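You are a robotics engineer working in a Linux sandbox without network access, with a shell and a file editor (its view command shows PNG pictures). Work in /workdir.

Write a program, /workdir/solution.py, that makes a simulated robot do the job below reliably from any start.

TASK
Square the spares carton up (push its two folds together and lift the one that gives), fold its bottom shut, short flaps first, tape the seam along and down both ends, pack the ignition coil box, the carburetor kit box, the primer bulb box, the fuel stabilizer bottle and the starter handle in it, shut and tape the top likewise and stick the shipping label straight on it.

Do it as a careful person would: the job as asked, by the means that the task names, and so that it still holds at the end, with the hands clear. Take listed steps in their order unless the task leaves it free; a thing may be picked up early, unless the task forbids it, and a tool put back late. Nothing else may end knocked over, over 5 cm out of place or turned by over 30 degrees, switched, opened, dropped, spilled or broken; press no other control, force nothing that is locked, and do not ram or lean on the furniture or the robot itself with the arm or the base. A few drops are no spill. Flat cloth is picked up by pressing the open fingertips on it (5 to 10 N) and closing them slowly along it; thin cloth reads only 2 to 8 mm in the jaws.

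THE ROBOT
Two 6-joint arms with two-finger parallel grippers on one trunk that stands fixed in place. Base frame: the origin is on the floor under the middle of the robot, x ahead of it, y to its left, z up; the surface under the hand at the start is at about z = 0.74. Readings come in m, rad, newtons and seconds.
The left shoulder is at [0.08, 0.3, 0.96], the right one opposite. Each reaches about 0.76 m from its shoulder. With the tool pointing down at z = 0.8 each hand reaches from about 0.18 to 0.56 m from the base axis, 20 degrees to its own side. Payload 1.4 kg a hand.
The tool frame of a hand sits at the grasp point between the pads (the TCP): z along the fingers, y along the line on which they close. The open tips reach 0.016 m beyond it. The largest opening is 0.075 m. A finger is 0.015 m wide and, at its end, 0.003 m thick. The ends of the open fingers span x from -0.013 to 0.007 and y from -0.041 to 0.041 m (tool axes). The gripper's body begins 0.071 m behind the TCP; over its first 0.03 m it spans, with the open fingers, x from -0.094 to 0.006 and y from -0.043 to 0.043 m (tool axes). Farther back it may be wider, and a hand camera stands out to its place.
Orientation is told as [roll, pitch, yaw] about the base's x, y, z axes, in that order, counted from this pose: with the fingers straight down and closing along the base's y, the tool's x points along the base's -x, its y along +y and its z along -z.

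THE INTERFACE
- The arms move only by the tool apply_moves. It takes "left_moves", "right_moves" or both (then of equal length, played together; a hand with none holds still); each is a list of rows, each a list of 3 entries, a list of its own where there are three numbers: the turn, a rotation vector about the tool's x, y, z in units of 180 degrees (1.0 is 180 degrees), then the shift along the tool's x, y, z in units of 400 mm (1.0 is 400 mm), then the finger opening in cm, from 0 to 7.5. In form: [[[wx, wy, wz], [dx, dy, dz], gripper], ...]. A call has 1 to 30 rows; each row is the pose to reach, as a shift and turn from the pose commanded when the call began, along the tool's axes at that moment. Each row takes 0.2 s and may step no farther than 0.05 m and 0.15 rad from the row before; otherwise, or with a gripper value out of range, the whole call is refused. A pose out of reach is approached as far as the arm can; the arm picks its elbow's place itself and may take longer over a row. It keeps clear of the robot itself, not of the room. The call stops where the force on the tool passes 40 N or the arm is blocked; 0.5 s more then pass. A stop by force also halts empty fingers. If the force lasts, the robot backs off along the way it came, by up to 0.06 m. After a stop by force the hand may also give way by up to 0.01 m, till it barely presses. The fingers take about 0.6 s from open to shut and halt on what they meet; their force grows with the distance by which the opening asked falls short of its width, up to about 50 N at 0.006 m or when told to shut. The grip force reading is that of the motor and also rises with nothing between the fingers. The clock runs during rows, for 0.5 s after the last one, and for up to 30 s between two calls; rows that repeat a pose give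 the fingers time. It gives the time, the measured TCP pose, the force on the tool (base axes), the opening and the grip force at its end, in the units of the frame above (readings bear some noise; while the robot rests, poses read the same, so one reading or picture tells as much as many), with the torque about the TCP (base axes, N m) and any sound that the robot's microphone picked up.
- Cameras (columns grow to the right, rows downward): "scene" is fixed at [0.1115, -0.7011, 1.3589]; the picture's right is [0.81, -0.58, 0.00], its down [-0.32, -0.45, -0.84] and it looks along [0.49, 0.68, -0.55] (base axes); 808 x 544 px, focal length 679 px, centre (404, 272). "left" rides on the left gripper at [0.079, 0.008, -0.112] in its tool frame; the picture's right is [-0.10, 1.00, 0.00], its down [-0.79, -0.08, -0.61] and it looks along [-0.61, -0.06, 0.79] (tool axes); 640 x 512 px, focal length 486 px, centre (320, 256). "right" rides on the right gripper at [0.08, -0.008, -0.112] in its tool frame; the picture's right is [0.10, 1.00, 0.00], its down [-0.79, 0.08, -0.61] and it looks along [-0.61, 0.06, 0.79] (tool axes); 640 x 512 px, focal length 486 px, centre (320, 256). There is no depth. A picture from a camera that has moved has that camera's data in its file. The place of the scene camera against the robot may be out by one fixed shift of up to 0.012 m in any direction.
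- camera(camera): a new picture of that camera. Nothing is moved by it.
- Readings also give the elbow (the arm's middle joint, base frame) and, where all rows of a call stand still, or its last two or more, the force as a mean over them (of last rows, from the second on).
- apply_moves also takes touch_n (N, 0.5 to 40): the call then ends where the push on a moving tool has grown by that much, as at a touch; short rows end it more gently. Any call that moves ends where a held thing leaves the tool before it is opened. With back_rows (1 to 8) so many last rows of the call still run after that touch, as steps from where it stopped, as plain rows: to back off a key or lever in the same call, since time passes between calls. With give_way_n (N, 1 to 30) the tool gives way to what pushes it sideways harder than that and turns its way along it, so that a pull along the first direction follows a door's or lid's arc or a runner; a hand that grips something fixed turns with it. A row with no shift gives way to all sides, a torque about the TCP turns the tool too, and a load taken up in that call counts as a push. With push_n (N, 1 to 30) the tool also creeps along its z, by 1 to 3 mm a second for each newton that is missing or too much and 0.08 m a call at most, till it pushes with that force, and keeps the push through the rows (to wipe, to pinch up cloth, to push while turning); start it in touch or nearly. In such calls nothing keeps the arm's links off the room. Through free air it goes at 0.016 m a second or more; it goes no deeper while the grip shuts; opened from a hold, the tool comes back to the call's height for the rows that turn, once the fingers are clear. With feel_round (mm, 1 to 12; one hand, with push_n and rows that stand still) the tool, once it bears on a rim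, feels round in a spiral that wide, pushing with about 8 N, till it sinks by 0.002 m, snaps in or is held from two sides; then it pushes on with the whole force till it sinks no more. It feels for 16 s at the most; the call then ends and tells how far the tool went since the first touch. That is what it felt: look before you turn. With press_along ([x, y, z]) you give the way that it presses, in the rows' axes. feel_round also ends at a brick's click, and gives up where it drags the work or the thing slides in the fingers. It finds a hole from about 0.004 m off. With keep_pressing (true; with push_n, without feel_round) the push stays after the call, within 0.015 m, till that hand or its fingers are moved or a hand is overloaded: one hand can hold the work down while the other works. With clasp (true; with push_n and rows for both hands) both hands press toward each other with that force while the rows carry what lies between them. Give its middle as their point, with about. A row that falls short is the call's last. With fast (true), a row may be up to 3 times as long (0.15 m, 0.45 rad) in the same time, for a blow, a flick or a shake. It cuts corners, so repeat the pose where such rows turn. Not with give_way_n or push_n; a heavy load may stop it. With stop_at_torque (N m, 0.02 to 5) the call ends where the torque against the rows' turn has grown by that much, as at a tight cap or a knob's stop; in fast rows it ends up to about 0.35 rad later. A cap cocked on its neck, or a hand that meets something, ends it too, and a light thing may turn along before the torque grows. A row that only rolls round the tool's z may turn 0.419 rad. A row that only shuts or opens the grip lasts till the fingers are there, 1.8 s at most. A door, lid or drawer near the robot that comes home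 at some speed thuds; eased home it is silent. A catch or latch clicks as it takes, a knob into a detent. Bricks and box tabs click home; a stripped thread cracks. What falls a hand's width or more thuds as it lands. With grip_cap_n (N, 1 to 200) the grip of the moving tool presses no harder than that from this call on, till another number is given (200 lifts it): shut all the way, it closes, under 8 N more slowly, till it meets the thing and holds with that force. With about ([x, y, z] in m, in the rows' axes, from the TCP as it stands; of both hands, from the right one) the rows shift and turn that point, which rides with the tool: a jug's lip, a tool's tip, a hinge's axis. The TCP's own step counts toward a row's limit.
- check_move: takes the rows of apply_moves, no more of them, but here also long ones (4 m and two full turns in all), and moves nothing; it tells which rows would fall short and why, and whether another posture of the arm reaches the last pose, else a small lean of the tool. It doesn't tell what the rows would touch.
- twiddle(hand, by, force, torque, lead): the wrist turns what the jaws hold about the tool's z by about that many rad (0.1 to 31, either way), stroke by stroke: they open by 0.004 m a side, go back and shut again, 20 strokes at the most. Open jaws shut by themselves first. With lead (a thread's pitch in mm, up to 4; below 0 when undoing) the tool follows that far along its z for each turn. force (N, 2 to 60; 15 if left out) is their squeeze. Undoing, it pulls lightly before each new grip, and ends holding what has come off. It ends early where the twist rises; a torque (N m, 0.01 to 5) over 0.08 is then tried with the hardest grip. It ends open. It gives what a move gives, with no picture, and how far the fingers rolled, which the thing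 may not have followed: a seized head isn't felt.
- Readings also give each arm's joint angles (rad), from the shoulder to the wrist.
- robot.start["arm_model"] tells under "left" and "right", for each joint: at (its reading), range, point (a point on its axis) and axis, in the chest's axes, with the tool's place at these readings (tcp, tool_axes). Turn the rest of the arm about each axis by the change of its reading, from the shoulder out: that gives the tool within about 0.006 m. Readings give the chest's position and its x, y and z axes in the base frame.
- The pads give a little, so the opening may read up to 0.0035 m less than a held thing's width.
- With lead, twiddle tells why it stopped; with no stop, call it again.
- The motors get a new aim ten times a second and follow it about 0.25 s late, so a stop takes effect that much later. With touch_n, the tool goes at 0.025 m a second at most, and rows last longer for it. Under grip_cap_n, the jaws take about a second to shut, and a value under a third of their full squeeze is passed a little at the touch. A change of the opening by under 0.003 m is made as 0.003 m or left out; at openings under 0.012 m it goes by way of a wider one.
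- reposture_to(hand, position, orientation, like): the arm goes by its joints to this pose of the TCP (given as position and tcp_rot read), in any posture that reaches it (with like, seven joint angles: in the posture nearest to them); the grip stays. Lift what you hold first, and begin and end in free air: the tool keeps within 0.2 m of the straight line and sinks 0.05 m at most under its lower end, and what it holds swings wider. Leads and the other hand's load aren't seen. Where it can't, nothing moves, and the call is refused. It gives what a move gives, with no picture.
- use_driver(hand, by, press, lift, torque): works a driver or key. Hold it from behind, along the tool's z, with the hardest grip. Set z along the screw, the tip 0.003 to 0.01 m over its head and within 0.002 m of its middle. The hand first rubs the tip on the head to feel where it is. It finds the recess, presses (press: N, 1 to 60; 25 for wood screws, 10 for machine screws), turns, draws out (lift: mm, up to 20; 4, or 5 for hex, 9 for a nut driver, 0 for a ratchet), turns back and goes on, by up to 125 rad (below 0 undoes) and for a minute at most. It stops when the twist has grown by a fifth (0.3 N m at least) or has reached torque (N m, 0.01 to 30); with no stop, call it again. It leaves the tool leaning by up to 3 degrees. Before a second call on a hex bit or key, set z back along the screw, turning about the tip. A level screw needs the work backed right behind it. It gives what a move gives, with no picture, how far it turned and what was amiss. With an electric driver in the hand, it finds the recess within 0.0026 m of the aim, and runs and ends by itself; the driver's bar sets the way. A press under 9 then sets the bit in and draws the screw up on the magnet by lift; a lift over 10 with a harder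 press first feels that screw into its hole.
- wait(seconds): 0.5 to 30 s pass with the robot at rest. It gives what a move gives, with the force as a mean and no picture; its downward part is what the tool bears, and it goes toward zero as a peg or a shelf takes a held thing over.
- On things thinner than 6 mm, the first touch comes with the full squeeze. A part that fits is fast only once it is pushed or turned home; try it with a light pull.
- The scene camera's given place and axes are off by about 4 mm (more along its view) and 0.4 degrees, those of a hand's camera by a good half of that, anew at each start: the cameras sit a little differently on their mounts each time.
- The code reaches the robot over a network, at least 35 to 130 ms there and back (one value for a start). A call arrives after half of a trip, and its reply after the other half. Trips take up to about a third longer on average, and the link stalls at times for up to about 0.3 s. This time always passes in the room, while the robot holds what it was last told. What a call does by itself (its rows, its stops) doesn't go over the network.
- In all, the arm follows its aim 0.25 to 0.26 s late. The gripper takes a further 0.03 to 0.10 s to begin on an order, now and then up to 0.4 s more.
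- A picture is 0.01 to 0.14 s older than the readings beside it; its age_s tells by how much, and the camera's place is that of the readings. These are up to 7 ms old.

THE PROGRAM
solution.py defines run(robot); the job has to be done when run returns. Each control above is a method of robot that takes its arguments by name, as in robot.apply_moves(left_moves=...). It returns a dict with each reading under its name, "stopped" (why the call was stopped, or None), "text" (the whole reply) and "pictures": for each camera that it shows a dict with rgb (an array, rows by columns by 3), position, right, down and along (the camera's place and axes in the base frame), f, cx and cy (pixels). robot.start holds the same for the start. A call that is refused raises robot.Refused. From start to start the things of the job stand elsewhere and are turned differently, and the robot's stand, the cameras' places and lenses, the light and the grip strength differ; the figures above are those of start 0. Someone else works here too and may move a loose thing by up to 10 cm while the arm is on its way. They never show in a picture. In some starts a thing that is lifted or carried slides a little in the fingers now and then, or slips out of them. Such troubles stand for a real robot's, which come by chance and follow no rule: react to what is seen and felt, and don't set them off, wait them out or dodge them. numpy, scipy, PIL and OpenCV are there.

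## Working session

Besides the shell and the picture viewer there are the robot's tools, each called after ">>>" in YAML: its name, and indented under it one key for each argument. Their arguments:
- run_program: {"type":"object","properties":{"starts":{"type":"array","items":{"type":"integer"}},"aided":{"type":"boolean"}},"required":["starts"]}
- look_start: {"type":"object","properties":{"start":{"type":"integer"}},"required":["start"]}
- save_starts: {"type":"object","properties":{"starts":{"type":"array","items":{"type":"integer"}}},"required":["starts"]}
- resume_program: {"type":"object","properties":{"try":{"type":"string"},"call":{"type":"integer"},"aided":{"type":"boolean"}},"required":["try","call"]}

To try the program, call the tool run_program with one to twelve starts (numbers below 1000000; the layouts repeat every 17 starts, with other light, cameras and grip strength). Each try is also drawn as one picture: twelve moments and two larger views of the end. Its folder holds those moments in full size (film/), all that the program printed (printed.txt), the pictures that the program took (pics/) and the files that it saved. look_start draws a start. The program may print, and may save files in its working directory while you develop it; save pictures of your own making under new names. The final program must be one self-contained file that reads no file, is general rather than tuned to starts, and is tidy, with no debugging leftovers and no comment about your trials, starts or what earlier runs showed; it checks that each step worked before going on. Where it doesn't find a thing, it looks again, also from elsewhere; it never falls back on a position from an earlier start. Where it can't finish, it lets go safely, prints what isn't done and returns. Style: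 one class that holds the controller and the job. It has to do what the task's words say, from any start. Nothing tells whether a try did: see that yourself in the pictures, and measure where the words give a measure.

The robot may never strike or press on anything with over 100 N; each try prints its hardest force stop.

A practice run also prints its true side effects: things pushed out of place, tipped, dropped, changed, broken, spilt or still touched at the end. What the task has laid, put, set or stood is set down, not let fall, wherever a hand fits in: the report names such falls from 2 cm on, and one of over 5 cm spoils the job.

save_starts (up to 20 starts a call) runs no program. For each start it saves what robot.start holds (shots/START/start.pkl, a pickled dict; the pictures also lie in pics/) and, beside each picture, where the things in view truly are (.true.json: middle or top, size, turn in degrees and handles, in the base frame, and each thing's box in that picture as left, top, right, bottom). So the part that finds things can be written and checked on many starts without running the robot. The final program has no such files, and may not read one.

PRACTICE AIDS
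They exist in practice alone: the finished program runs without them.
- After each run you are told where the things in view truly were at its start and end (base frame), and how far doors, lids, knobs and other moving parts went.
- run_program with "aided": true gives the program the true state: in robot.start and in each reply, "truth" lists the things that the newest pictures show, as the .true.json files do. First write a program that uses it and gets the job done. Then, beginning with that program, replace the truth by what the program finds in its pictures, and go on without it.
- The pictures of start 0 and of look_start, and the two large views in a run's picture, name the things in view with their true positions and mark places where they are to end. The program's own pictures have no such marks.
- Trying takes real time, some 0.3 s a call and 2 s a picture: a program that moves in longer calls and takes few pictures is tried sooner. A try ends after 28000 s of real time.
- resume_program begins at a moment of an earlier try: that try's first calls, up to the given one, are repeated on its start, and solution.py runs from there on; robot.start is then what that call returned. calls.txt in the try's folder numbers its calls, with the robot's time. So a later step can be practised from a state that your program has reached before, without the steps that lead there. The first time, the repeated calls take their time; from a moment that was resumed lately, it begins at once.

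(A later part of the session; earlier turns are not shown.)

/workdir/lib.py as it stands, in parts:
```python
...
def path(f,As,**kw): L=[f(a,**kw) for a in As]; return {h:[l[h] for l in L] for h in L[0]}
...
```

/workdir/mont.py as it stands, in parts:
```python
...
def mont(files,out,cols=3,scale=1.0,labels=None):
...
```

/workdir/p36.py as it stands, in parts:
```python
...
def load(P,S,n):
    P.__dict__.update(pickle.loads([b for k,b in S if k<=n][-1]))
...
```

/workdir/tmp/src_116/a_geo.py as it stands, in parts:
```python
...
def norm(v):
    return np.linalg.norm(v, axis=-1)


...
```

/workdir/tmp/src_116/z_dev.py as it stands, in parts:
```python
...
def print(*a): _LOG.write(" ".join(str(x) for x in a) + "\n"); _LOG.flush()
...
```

View /workdir/v/a.png

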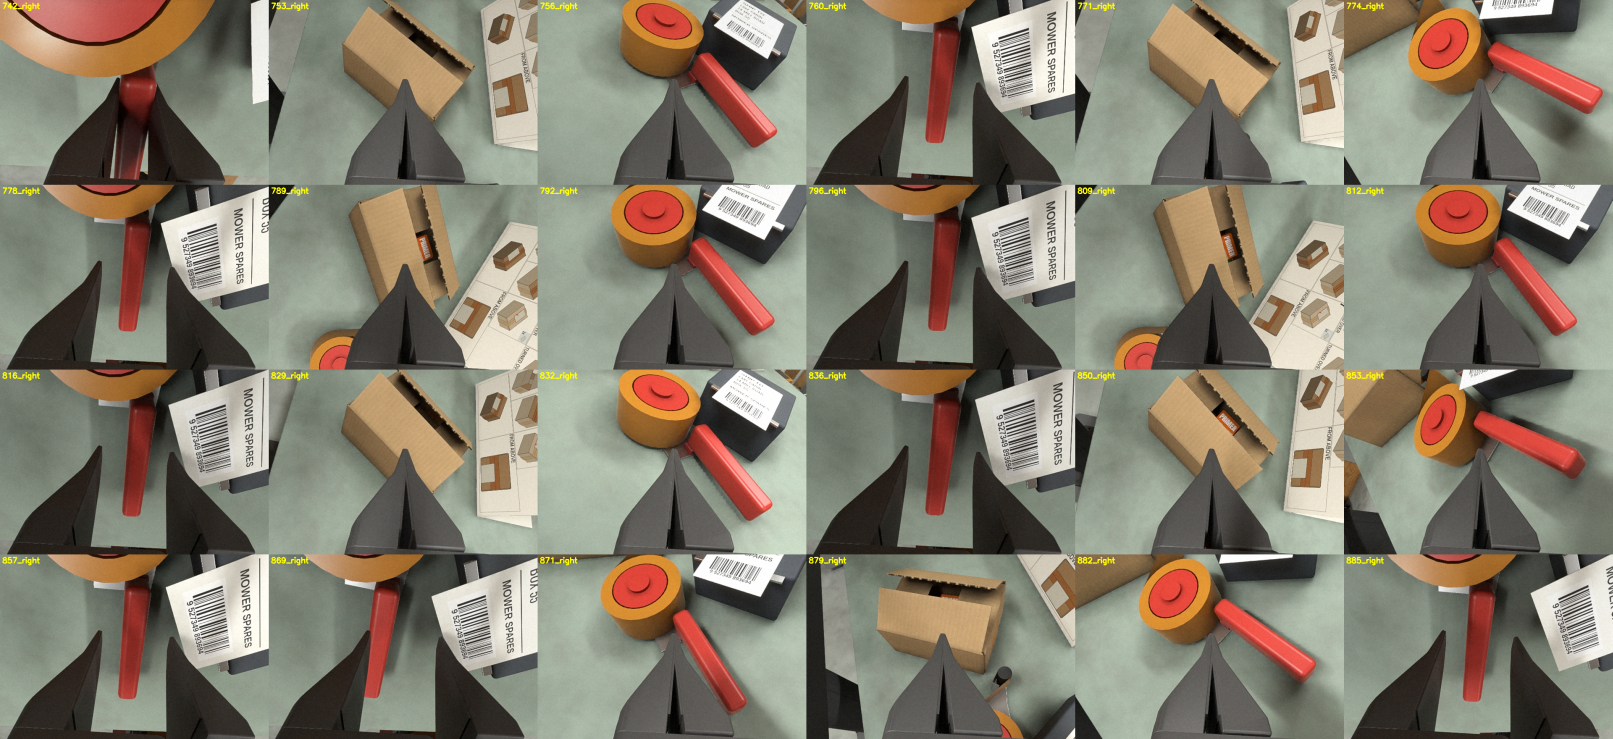

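View /workdir/v/b.png

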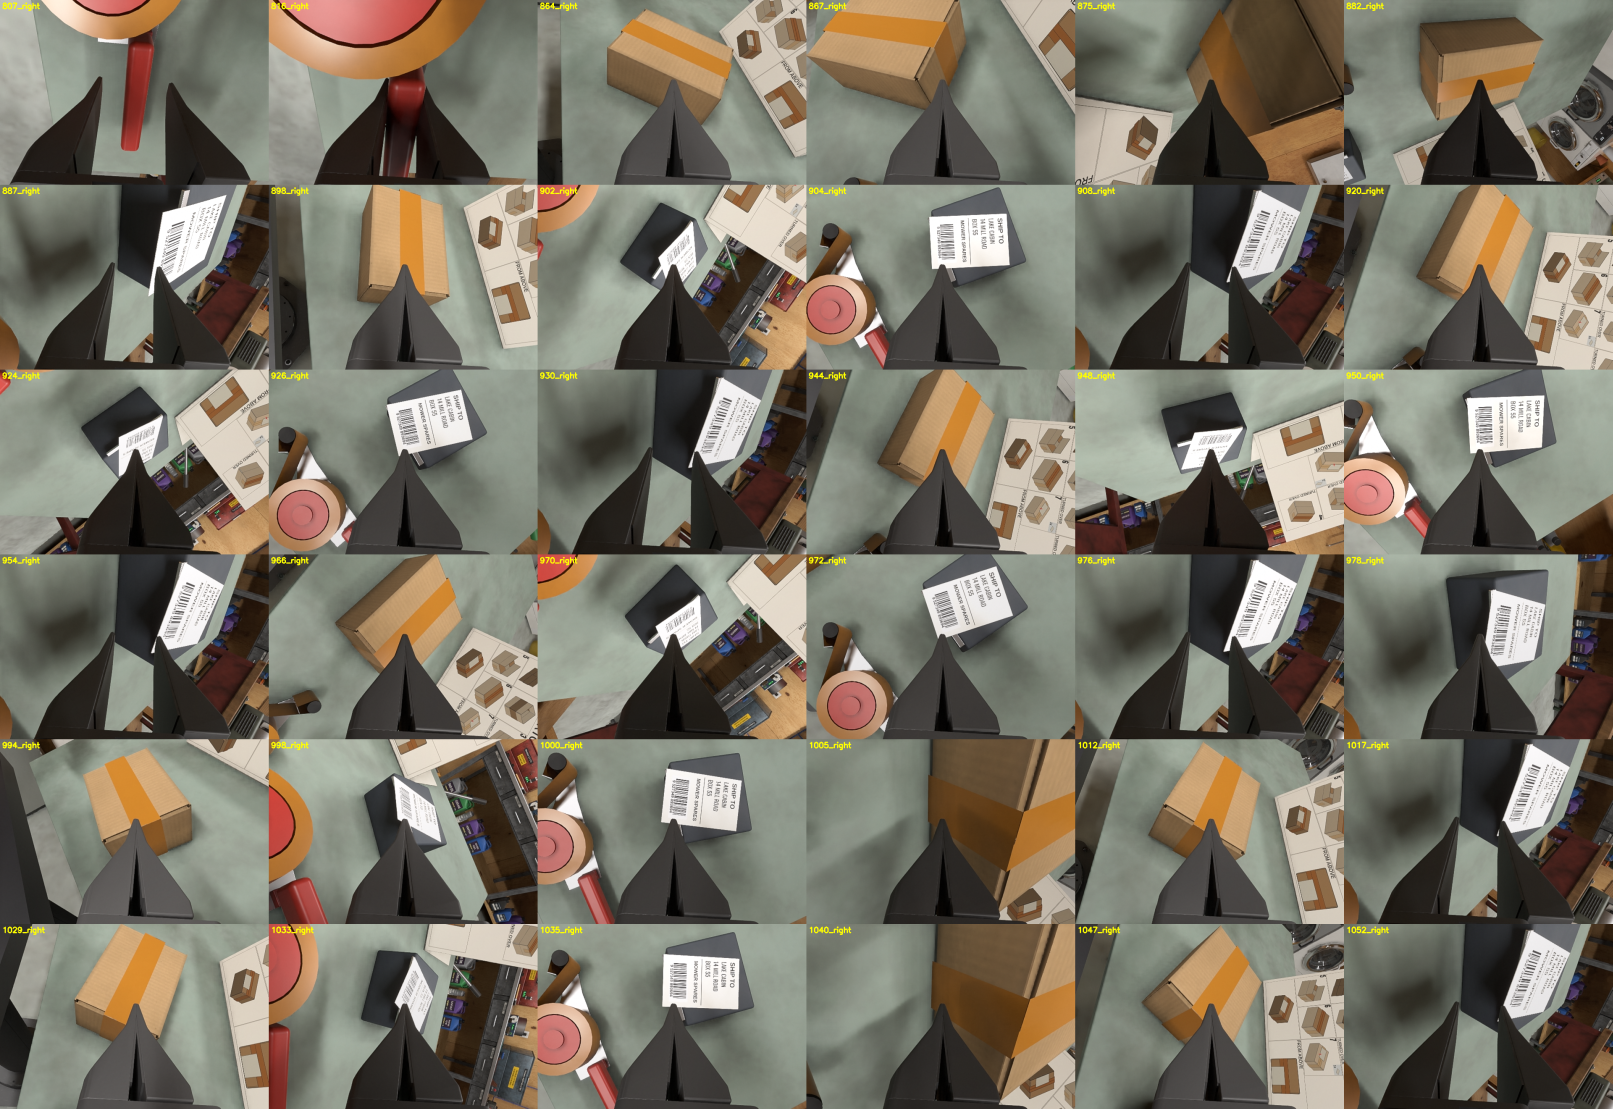

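```bash
cd /workdir && python3 - <<'E'
import glob,cv2,os,json,numpy as np
from mont import mont
n=lambda f:int(os.path.basename(f).split('_')[0])
fs=['runs/116_start139/pics/%d_right.png'%k for k in (760,774,885)]+['runs/116_start157/pics/887_right.png']
ref=json.load(open(fs[-1][:-3]+'json'))
for d in ('runs/110_start123','runs/110_start140'):
    c=sorted(glob.glob(d+'/pics/*right.json'),key=n)[-20:]
    f=min(c,key=lambda f:np.linalg.norm(np.subtract(json.load(open(f))['position'],ref['position'])))
    fs.append(f[:-4]+'png')
for f in fs: j=json.load(open(f[:-3]+'json')); print(f,np.round(j['position'],3),np.round(j['along'],2))
mont([cv2.imread(f)[:430] for f in fs],'v/a.png',3,0.85,[f[5:] for f in fs])
E
sed -n '715,745p' runs/116_start139/calls.txt | cut -c1-110 | awk '{print $1,$2,$4,$5,$6,$7,$8,$9}' | tr '\n' ';'; echo; tail -22 <(sed -n '1,875p' runs/116_start157/calls.txt) | awk '{print $1,$2,$4,$5,$6,$7,$8}' | tr '\n' ';'; grep -h "label plan\|approach label\|label grip" runs/106_start106/log.txt; grep -n "FEEDER\|feeder" src/b_things.py; grep -n "def hand_balls" -A16 src/*.py
```

```text
runs/116_start139/pics/760_right.png [ 0.448 -0.292  0.949] [ 0.14 -0.61 -0.78]
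runs/116_start139/pics/774_right.png [ 0.39  -0.492  0.99 ] [ 0.04  0.45 -0.89]
runs/116_start139/pics/885_right.png [ 0.441 -0.281  0.95 ] [ 0.05 -0.62 -0.79]
runs/116_start157/pics/887_right.png [ 0.337 -0.251  0.898] [ 0.48 -0.71 -0.52]
runs/110_start123/pics/998_right.png [ 0.337 -0.252  0.898] [ 0.49 -0.71 -0.51]
runs/110_start140/pics/805_right.png [ 0.336 -0.251  0.899] [ 0.48 -0.71 -0.52]
715 1211.7 apply_moves     ;716 1211.8 camera     ;717 1211.9 camera     ;718 1214.5 apply_moves     ;719 1214.6 camera     ;720 1214.8 camera     ;721 1218.2 apply_moves     ;722 1221.6 apply_moves     ;723 1221.7 camera     ;724 1222.9 apply_moves     ;725 1224.5 apply_moves     ;726 1226.5 apply_moves     ;727 1228.3 apply_moves     ;728 1230.1 apply_moves     ;729 1231.7 apply_moves     ;730 1233.3 apply_moves     ;731 1236.8 apply_moves     ;732 1236.8 camera     ;733 1239.3 apply_moves     ;734 1239.4 camera     ;735 1239.5 camera     ;736 1242.5 apply_moves     ;737 1242.6 camera     ;738 1242.7 camera     ;739 1246.3 apply_moves     ;740 1249.8 apply_moves     ;741 1249.9 camera     ;742 1251.1 apply_moves     ;743 1252.7 apply_moves     ;744 1254.9 apply_moves     ;745 1256.7 apply_moves     ;
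854 1418.6 apply_moves    ;855 1420.6 apply_moves    ;856 1423.0 apply_moves    ;857 1423.8 apply_moves    ;858 1425.3 apply_moves    ;859 1426.9 apply_moves    ;860 1430.1 apply_moves    ;861 1430.2 camera    ;862 1432.8 apply_moves    ;863 1432.9 camera    ;864 1433.0 camera    ;865 1433.3 camera    ;866 1436.6 apply_moves    ;867 1436.8 camera    ;868 1440.1 apply_moves    ;869 1440.2 camera    ;870 1443.8 apply_moves    ;871 1445.8 apply_moves    ;872 1451.2 apply_moves    ;873 1451.3 camera    ;874 1452.3 apply_moves    ;875 1453.3 apply_moves    ;   label plan 80 (np.int64(0), np.int64(42), np.int64(180), np.int64(28)) 0.73
   approach label f -2 -6 mm -0.5 deg -> -2 -6 mm -0.2 deg dz -1 0.95 132 []
   label grip 0.0002 51.2 39.1
57:# The label's feeder has its front toward -y, and the label juts out over it. A label that is held droops by so many degrees.
61:FEEDER_EDGE, LABEL_ASIDE, DROOP = vec(0, -0.06, 0.074), 0.028, 14
67:SHAPES["label feeder"] = [(0.0375 * UP, np.eye(3), vec(0.06, 0.059, 0.0375)), LABEL_BOX]
89:LOOKS["label feeder"] = [([(vec(0, 0.003, 0.0365), np.eye(3), vec(0.0575, 0.053, 0.036)), LABEL_BOX], "dark grey white"),
97:ON_TABLE = ["tape gun", "label feeder", "leaflet", *list(SPARES)[::-1]]
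src/a_geo.py:176:def hand_balls(side, opening):
src/a_geo.py-177-    """Balls (x, y, z, radius) in the tool's axes that fill the hand; the first four are the fingertips."""
src/a_geo.py-178-    gap = opening / 200
src/a_geo.py-179-    balls = [(x, s * (gap + 0.0015), 0.0135, 0.0025) for s in (-1, 1) for x in (-0.006, 0.0)]
src/a_geo.py-180-    for z, back, radius in ((0.003, -0.011, 0.003), (-0.008, -0.016, 0.004), (-0.02, -0.03, 0.006),
src/a_geo.py-181-                            (-0.034, -0.05, 0.008), (-0.048, -0.068, 0.01), (-0.062, -0.086, 0.011)):
src/a_geo.py-182-        for x in np.linspace(back + radius, 0.006 - radius, int((0.006 - back) / (2.6 * radius)) + 1):
src/a_geo.py-183-            balls += [(x, s * (gap + radius), z, radius) for s in (-1, 1)]
src/a_geo.py-184-    balls += [(x, y, -0.086, 0.017) for x in (-0.079, -0.044, -0.009) for y in (-0.029, 0, 0.029)]
src/a_geo.py-185-    balls += [(-0.044, 0, -0.115, 0.034), (-0.044, 0, -0.15, 0.034)]
src/a_geo.py-186-    balls += [(0.01, side * 0.004, -0.125, 0.012), (0.035, side * 0.006, -0.125, 0.009),
src/a_geo.py-187-              (0.058, side * 0.007, -0.124, 0.009), (0.087, side * 0.008, -0.123, 0.021)]
src/a_geo.py-188-    return np.array(balls)
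src/a_geo.py-189-
src/a_geo.py-190-
src/a_geo.py-191-def arm_balls(arm, q, carried):
src/a_geo.py-192-    """Centres (n, m, 3) and radii (m) of the balls that fill the hand with what it carries, and the arm."""
```

View /workdir/v/a.png

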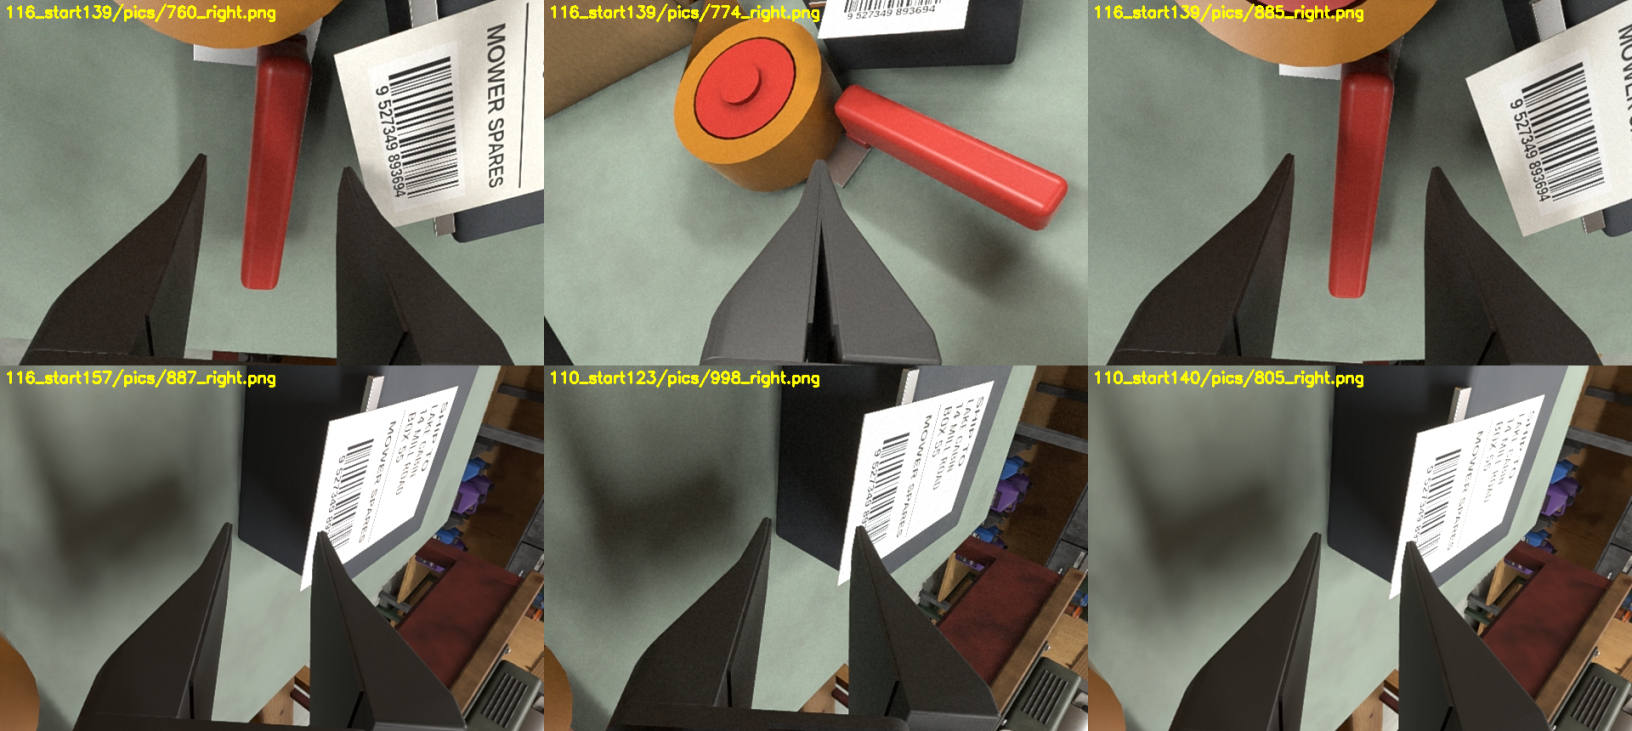

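```bash
cd /workdir && ls && cmp solution.py tmp/final_116.py && wc -l solution.py src/*.py
```

```text
__pycache__
b.sh
b2.sh
dat.py
e1.py
e10.py
e11.py
e12.py
e12b.py
e13.py
e14.py
e14b.py
e15.py
e16.py
e17.py
e18.py
e19.py
e2.py
e20.py
e21.py
e22.py
e23.py
e24.py
e25.py
e26.py
e27.py
e28.py
e29.py
e3.py
e30.py
e31.py
e32.py
e33.py
e34.py
e35.py
e4.py
e40.py
e41.py
e42.py
e43.py
e44.py
e5.py
e50.py
e6.py
e7.py
e8.py
e9.py
ed.py
f12.py
fake.py
fk.py
geo.py
kin.py
la.sh
lay.py
lg.sh
lib.py
lint.py
lt.sh
m.sh
mk.py
mont.py
p1.py
p10.py
p11.py
p12.py
p13.py
p14.py
p15.py
p16.py
p16.sh
p17.py
p18.py
p19.py
p2.py
p20.py
p21.py
p22.py
p23.py
p24.py
p25.py
p26.py
p27.py
p28.py
p29.py
p3.py
p30.py
p31.py
p32.py
p33.py
p34.py
p35.py
p36.py
p37.py
p38.py
p39.py
p4.py
p40.py
p41.py
p42.py
p43.py
p44.py
p45.py
p46.py
p47.py
p48.py
p49.py
p5.py
p50.py
p51.py
p52.py
p53.py
p54.py
p55.py
p56.py
p57.py
p58.py
p59.py
p6.py
p60.py
p61.py
p62.py
p7.py
p70.py
p71.py
p72.py
p73.py
p74.py
p75.py
p76.py
p77.py
p78.py
p79.py
p8.py
p80.py
p81.py
p82.py
p83.py
p84.py
p9.py
pics
plot.py
pv.py
q1.py
q2.py
q3.py
rs.sh
runs
shots
solution.py
src
start0
sub.py
t1.py
t2.py
t3.py
t3b.py
t4.py
t5.py
t6.py
tmp
tp.py
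v
vis.py
  2452 solution.py
   215 src/a_geo.py
   255 src/b_things.py
   245 src/c_see.py
   387 src/d_move.py
   317 src/e_look.py
   301 src/f_arrange.py
   115 src/f_square.py
   235 src/g_job.py
   161 src/h_tape.py
   193 src/i_pack.py
    69 src/j_run.py
   114 src/z_dev.py
  5059 total
```

```bash
cd /workdir && cat src/h_tape.py
```

```text
    # ------------------------------------------------------------ taping

    def hold_flaps(self, end, force=15.0):
        """The left hand's open fingers lay both long flaps down, near the end at which the tape will arrive."""
        top, along = seam(self.carton)
        R = frame(-along * sin(38) - UP * cos(38), along)
        stages = [(35, 0.035, 0), (35, 0.005, 0)] + [(angle, 0, (angle - 40) / 5) for angle in range(45, 91, 9)]
        way = [(touching(top + 0.068 * along + (0.056 * cos(angle) + gap) * UP, UP, R), R,
                min(7.5, 200 * (0.076 - 0.056 * sin(angle))), -UP * push) for angle, gap, push in stages]
        self.travel("left", *way[0][:3])
        self.check_carton()
        self.maybe = [self.carton]
        self.move({"left": way[1:] + [(None, None, None, -force * UP)]}, speed=0.04, hold=2)
        flaps = self.carton.flaps.copy()
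        flaps[end] = 90
        self.carton = altered(self.carton, flaps=flaps)

    def take_gun(self):
        if self.things["tape gun"].axes[2, 2] < 0:
            raise RuntimeError("the tape gun lies on its other side")
        self.take("right", "tape gun", GUN_GRASP)

    def return_gun(self):
        if "tape gun" in self.homes:
            if not self.hand["right"].load:
                self.take_gun()
            self.put("right", self.homes["tape gun"])

    def tape(self, end):
        """Tapes a seam, puts the gun back and looks at the tape. A gun that has dropped and is hard to get is left till later."""
        if end not in self.sealed:
            self.roll_tape(end)
        self.park("left")
        if self.failures < 4:
            self.return_gun()
        if not self.tape_is_whole(end):
            if self.runs < 4 or end not in self.carton.taped:
                self.sealed.discard(end)
                raise RuntimeError("the tape has a gap, or doesn't hold the flaps down")
            print("The tape holds the flaps, but may have a gap.")
        self.runs = 0

    def tape_is_whole(self, end):
        """Whether the tape shows all along its way, and so holds the flaps down."""
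        pictures = self.see_carton()
        shut = self.match("carton", altered(bent(self.carton, end, range(4), 90), taped={*self.carton.taped, end}), pictures)[0]
        far, _, near = tape_way(shut)
        for h, (spot, normal) in (("right", far[1:]), ("left", near[::2])):
            pictures += self.view(h, spot, 0.3, facing=normal, above=19)
        whole = all(self.tape_shows(shut, pictures))
        if whole or self.carton.flaps[end, LONG].min() > 75:
            self.carton = shut
        return whole

    def tape_shows(self, carton, pictures):
        """For each stretch of the upper end's seam that is in sight, whether it has the tape's deeper colour."""
        (top, along), (far, _, near) = seam(carton), tape_way(carton)
        cells = [(spot - down * UP, normal) for spot, normal in (far[1:], near[::2]) for down in (0.005, 0.022)]
        cells += [(top + x * along, UP) for x in np.linspace(-0.096, 0.096, 11)]
        depths = [tape_depth(pictures, *cell, np.cross(UP, along), self.obstacles("carton")) for cell in cells]
        print("   tape", f"#{self.n}", np.round(depths, 2))  #D
        return [depth > 0.1 for depth in depths if not np.isnan(depth)]

    def roll_tape(self, end):
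        """Rolls the tape on from end to end and cuts it, while the left hand holds the flaps and the carton.

        The roller goes round the edges without pressing, or it would shoot over them. The tape is heard to rip off
        the roll while it is being laid, and to snap when it is cut."""
        self.stand(end, self.slanted)
        self.park("left")
        self.take_gun()
        self.hold_flaps(end)
        self.trace("held")  #D
        (top, along), (far, over, near) = seam(self.carton), tape_way(self.carton)
        across, aside = np.cross(UP, along), GUN_SAG + (0, 0, 0.006, -0.006)[self.runs % 4]
        shift = aside * across - 0.004 * UP

        def at(spot, normal, gap=0.0, force=0.0, drag=0.0, lean=None):
            p, R = gun_pose(GUN_GRASP, self.carton, spot, normal, gap, lean)
            return p + shift, R, 0, drag * np.cross(across, normal) - force * normal

        def backed(way, **options):
            self.move({"right": way, "left": [(None, None, None, -14 * UP - 0.7 * w[3] * vec(1, 1, 0)) for w in way]},
                      strict=False, **options)

        def touched(spot, normal):
            """How far along the face the roller is from a spot on it; the shift takes up how far it is off its line."""
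            off = self.point("right") - shift - spot - ROLLER_RADIUS * normal
            print(f"   #{self.n} run {(spot + off - top) @ along:.3f} {(spot + off - top)[2]:.3f} n {off @ normal * 1e3:.1f} side {(off + shift) @ across * 1e3:.1f} Fn {-self.felt('right') @ normal:.1f} drag {self.felt('right') @ np.cross(across, normal):.1f} sh {(1e3 * shift).round()}")  #D
            shift[:] += 0.8 * normal * np.clip(off @ normal, -0.008, 0.008) - 0.4 * across * ((off + shift) @ across - aside)
            return off @ np.cross(across, normal)

        def land(spot, normal):
            self.settle("right", within=0.002)
            backed([at(spot, normal, 0.004), at(spot, normal, 0, ROLLER_FORCE)], speed=0.03, hold=2)
            touched(spot, normal)
            backed([at(spot, normal, 0, ROLLER_FORCE)], hold=2)

        def roll(goal, normal):
            """Rolls on in steps till it is near the goal, and gives the spot reached.

            It pushes the harder the longer the roller sticks, and aims as much short as the roller ran ahead of its last aim."""
            onward, before, aimed, urge = np.cross(across, normal), -9, 9, 0
            for _ in range(20):
                run = touched(goal, normal)
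                if run > -0.005:
                    return goal + run * onward
                before, urge = run, (urge + 1) * (run < before + 0.004)
                aimed = min(run + 0.03, 0.001 - np.clip(run - aimed, 0, 0.009))
                spots = goal + np.outer(np.linspace(run, aimed, 4)[1:], onward)
                backed([at(spot, normal, 0, ROLLER_FORCE, 1 + min(urge, 6)) for spot in spots], speed=0.05)
            raise RuntimeError("the tape gun doesn't roll on")

        def finish(face, following):
            (_, last, normal), (first, _, onward) = face, following
            spot, edge = roll(last, normal), last + BRINK * onward
            arc = [at(edge, normal * cos(angle) + onward * sin(angle), 0.006) for angle in (0, 30, 60, 90)]
            backed([at(spot, normal), at(spot, normal, 0.006), *arc, at(first, onward, 0.006)], speed=0.04)
            land(first, onward)

        self.travel("right", *at(*far[::2], 0.012)[:3])
        self.see_held("right")  #D
        self.heard, self.runs = "", self.runs + 1
        land(*far[::2])
        self.trace("touch")  #D
        finish(far, over)
        roll(top - 0.02 * along, UP)
        self.trace("half")  #D
        if "rip" not in self.sounds():
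            raise RuntimeError("the tape didn't stick")
        self.hold_aside([self.balls("right", self.solve("right", *pose)[0]) for pose in gun_poses(GUN_GRASP, self.carton)[5:]])
        finish(over, near)
        spot = roll(*near[1:])
        self.sounds()
        for lean in (-35, -30, -25, -20):
            backed([at(spot, along, 0, ROLLER_FORCE, lean=lean)], speed=0.05)
            if "snap" in self.sounds():
                break
        self.sealed.add(end)
        backed([at(spot, along, lean=lean), at(spot, along, 0.03, lean=lean)], speed=0.04)
        self.move({"left": [(None, None, None, ZERO), (self.aim("left")[0] + 0.03 * UP,)]}, speed=0.06)

    def sounds(self):
        """What has been heard since this was last asked."""
        heard, self.heard = self.heard, ""
        return heard

    def hold_aside(self, gun_ways):
        """The left hand leaves the seam, which the tape holds by now, and presses on the carton beside it."""
        (top, along), (p, R) = seam(self.carton), self.aim("left")
        side, boxes = np.cross(along, UP), self.obstacles("carton")
        self.move({"left": [(p, R, None, ZERO), (p + 0.012 * UP,), (p + 0.012 * UP + 0.04 * side - 0.04 * R[:, 2],)]}, speed=0.06)
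        spots = touching(top + 0.055 * side - 0.03 * along, UP, self.turns)
        k, _ = self.best("left", [(spots + rise * UP, self.turns, boxes, panels(self.carton), other)
                                  for rise, other in [(0.03, gun_ways[0])] + [(0, other) for other in gun_ways]],
                         0.5 * (1 + self.turns[:, 2, 2]))
        if k is None:
            raise RuntimeError("the left hand can't hold the carton beside the seam")
        self.travel("left", spots[k] + 0.03 * UP, self.turns[k], 0)
        self.move({"left": [(spots[k],), (None, None, None, -12 * UP)]}, speed=0.05)
```

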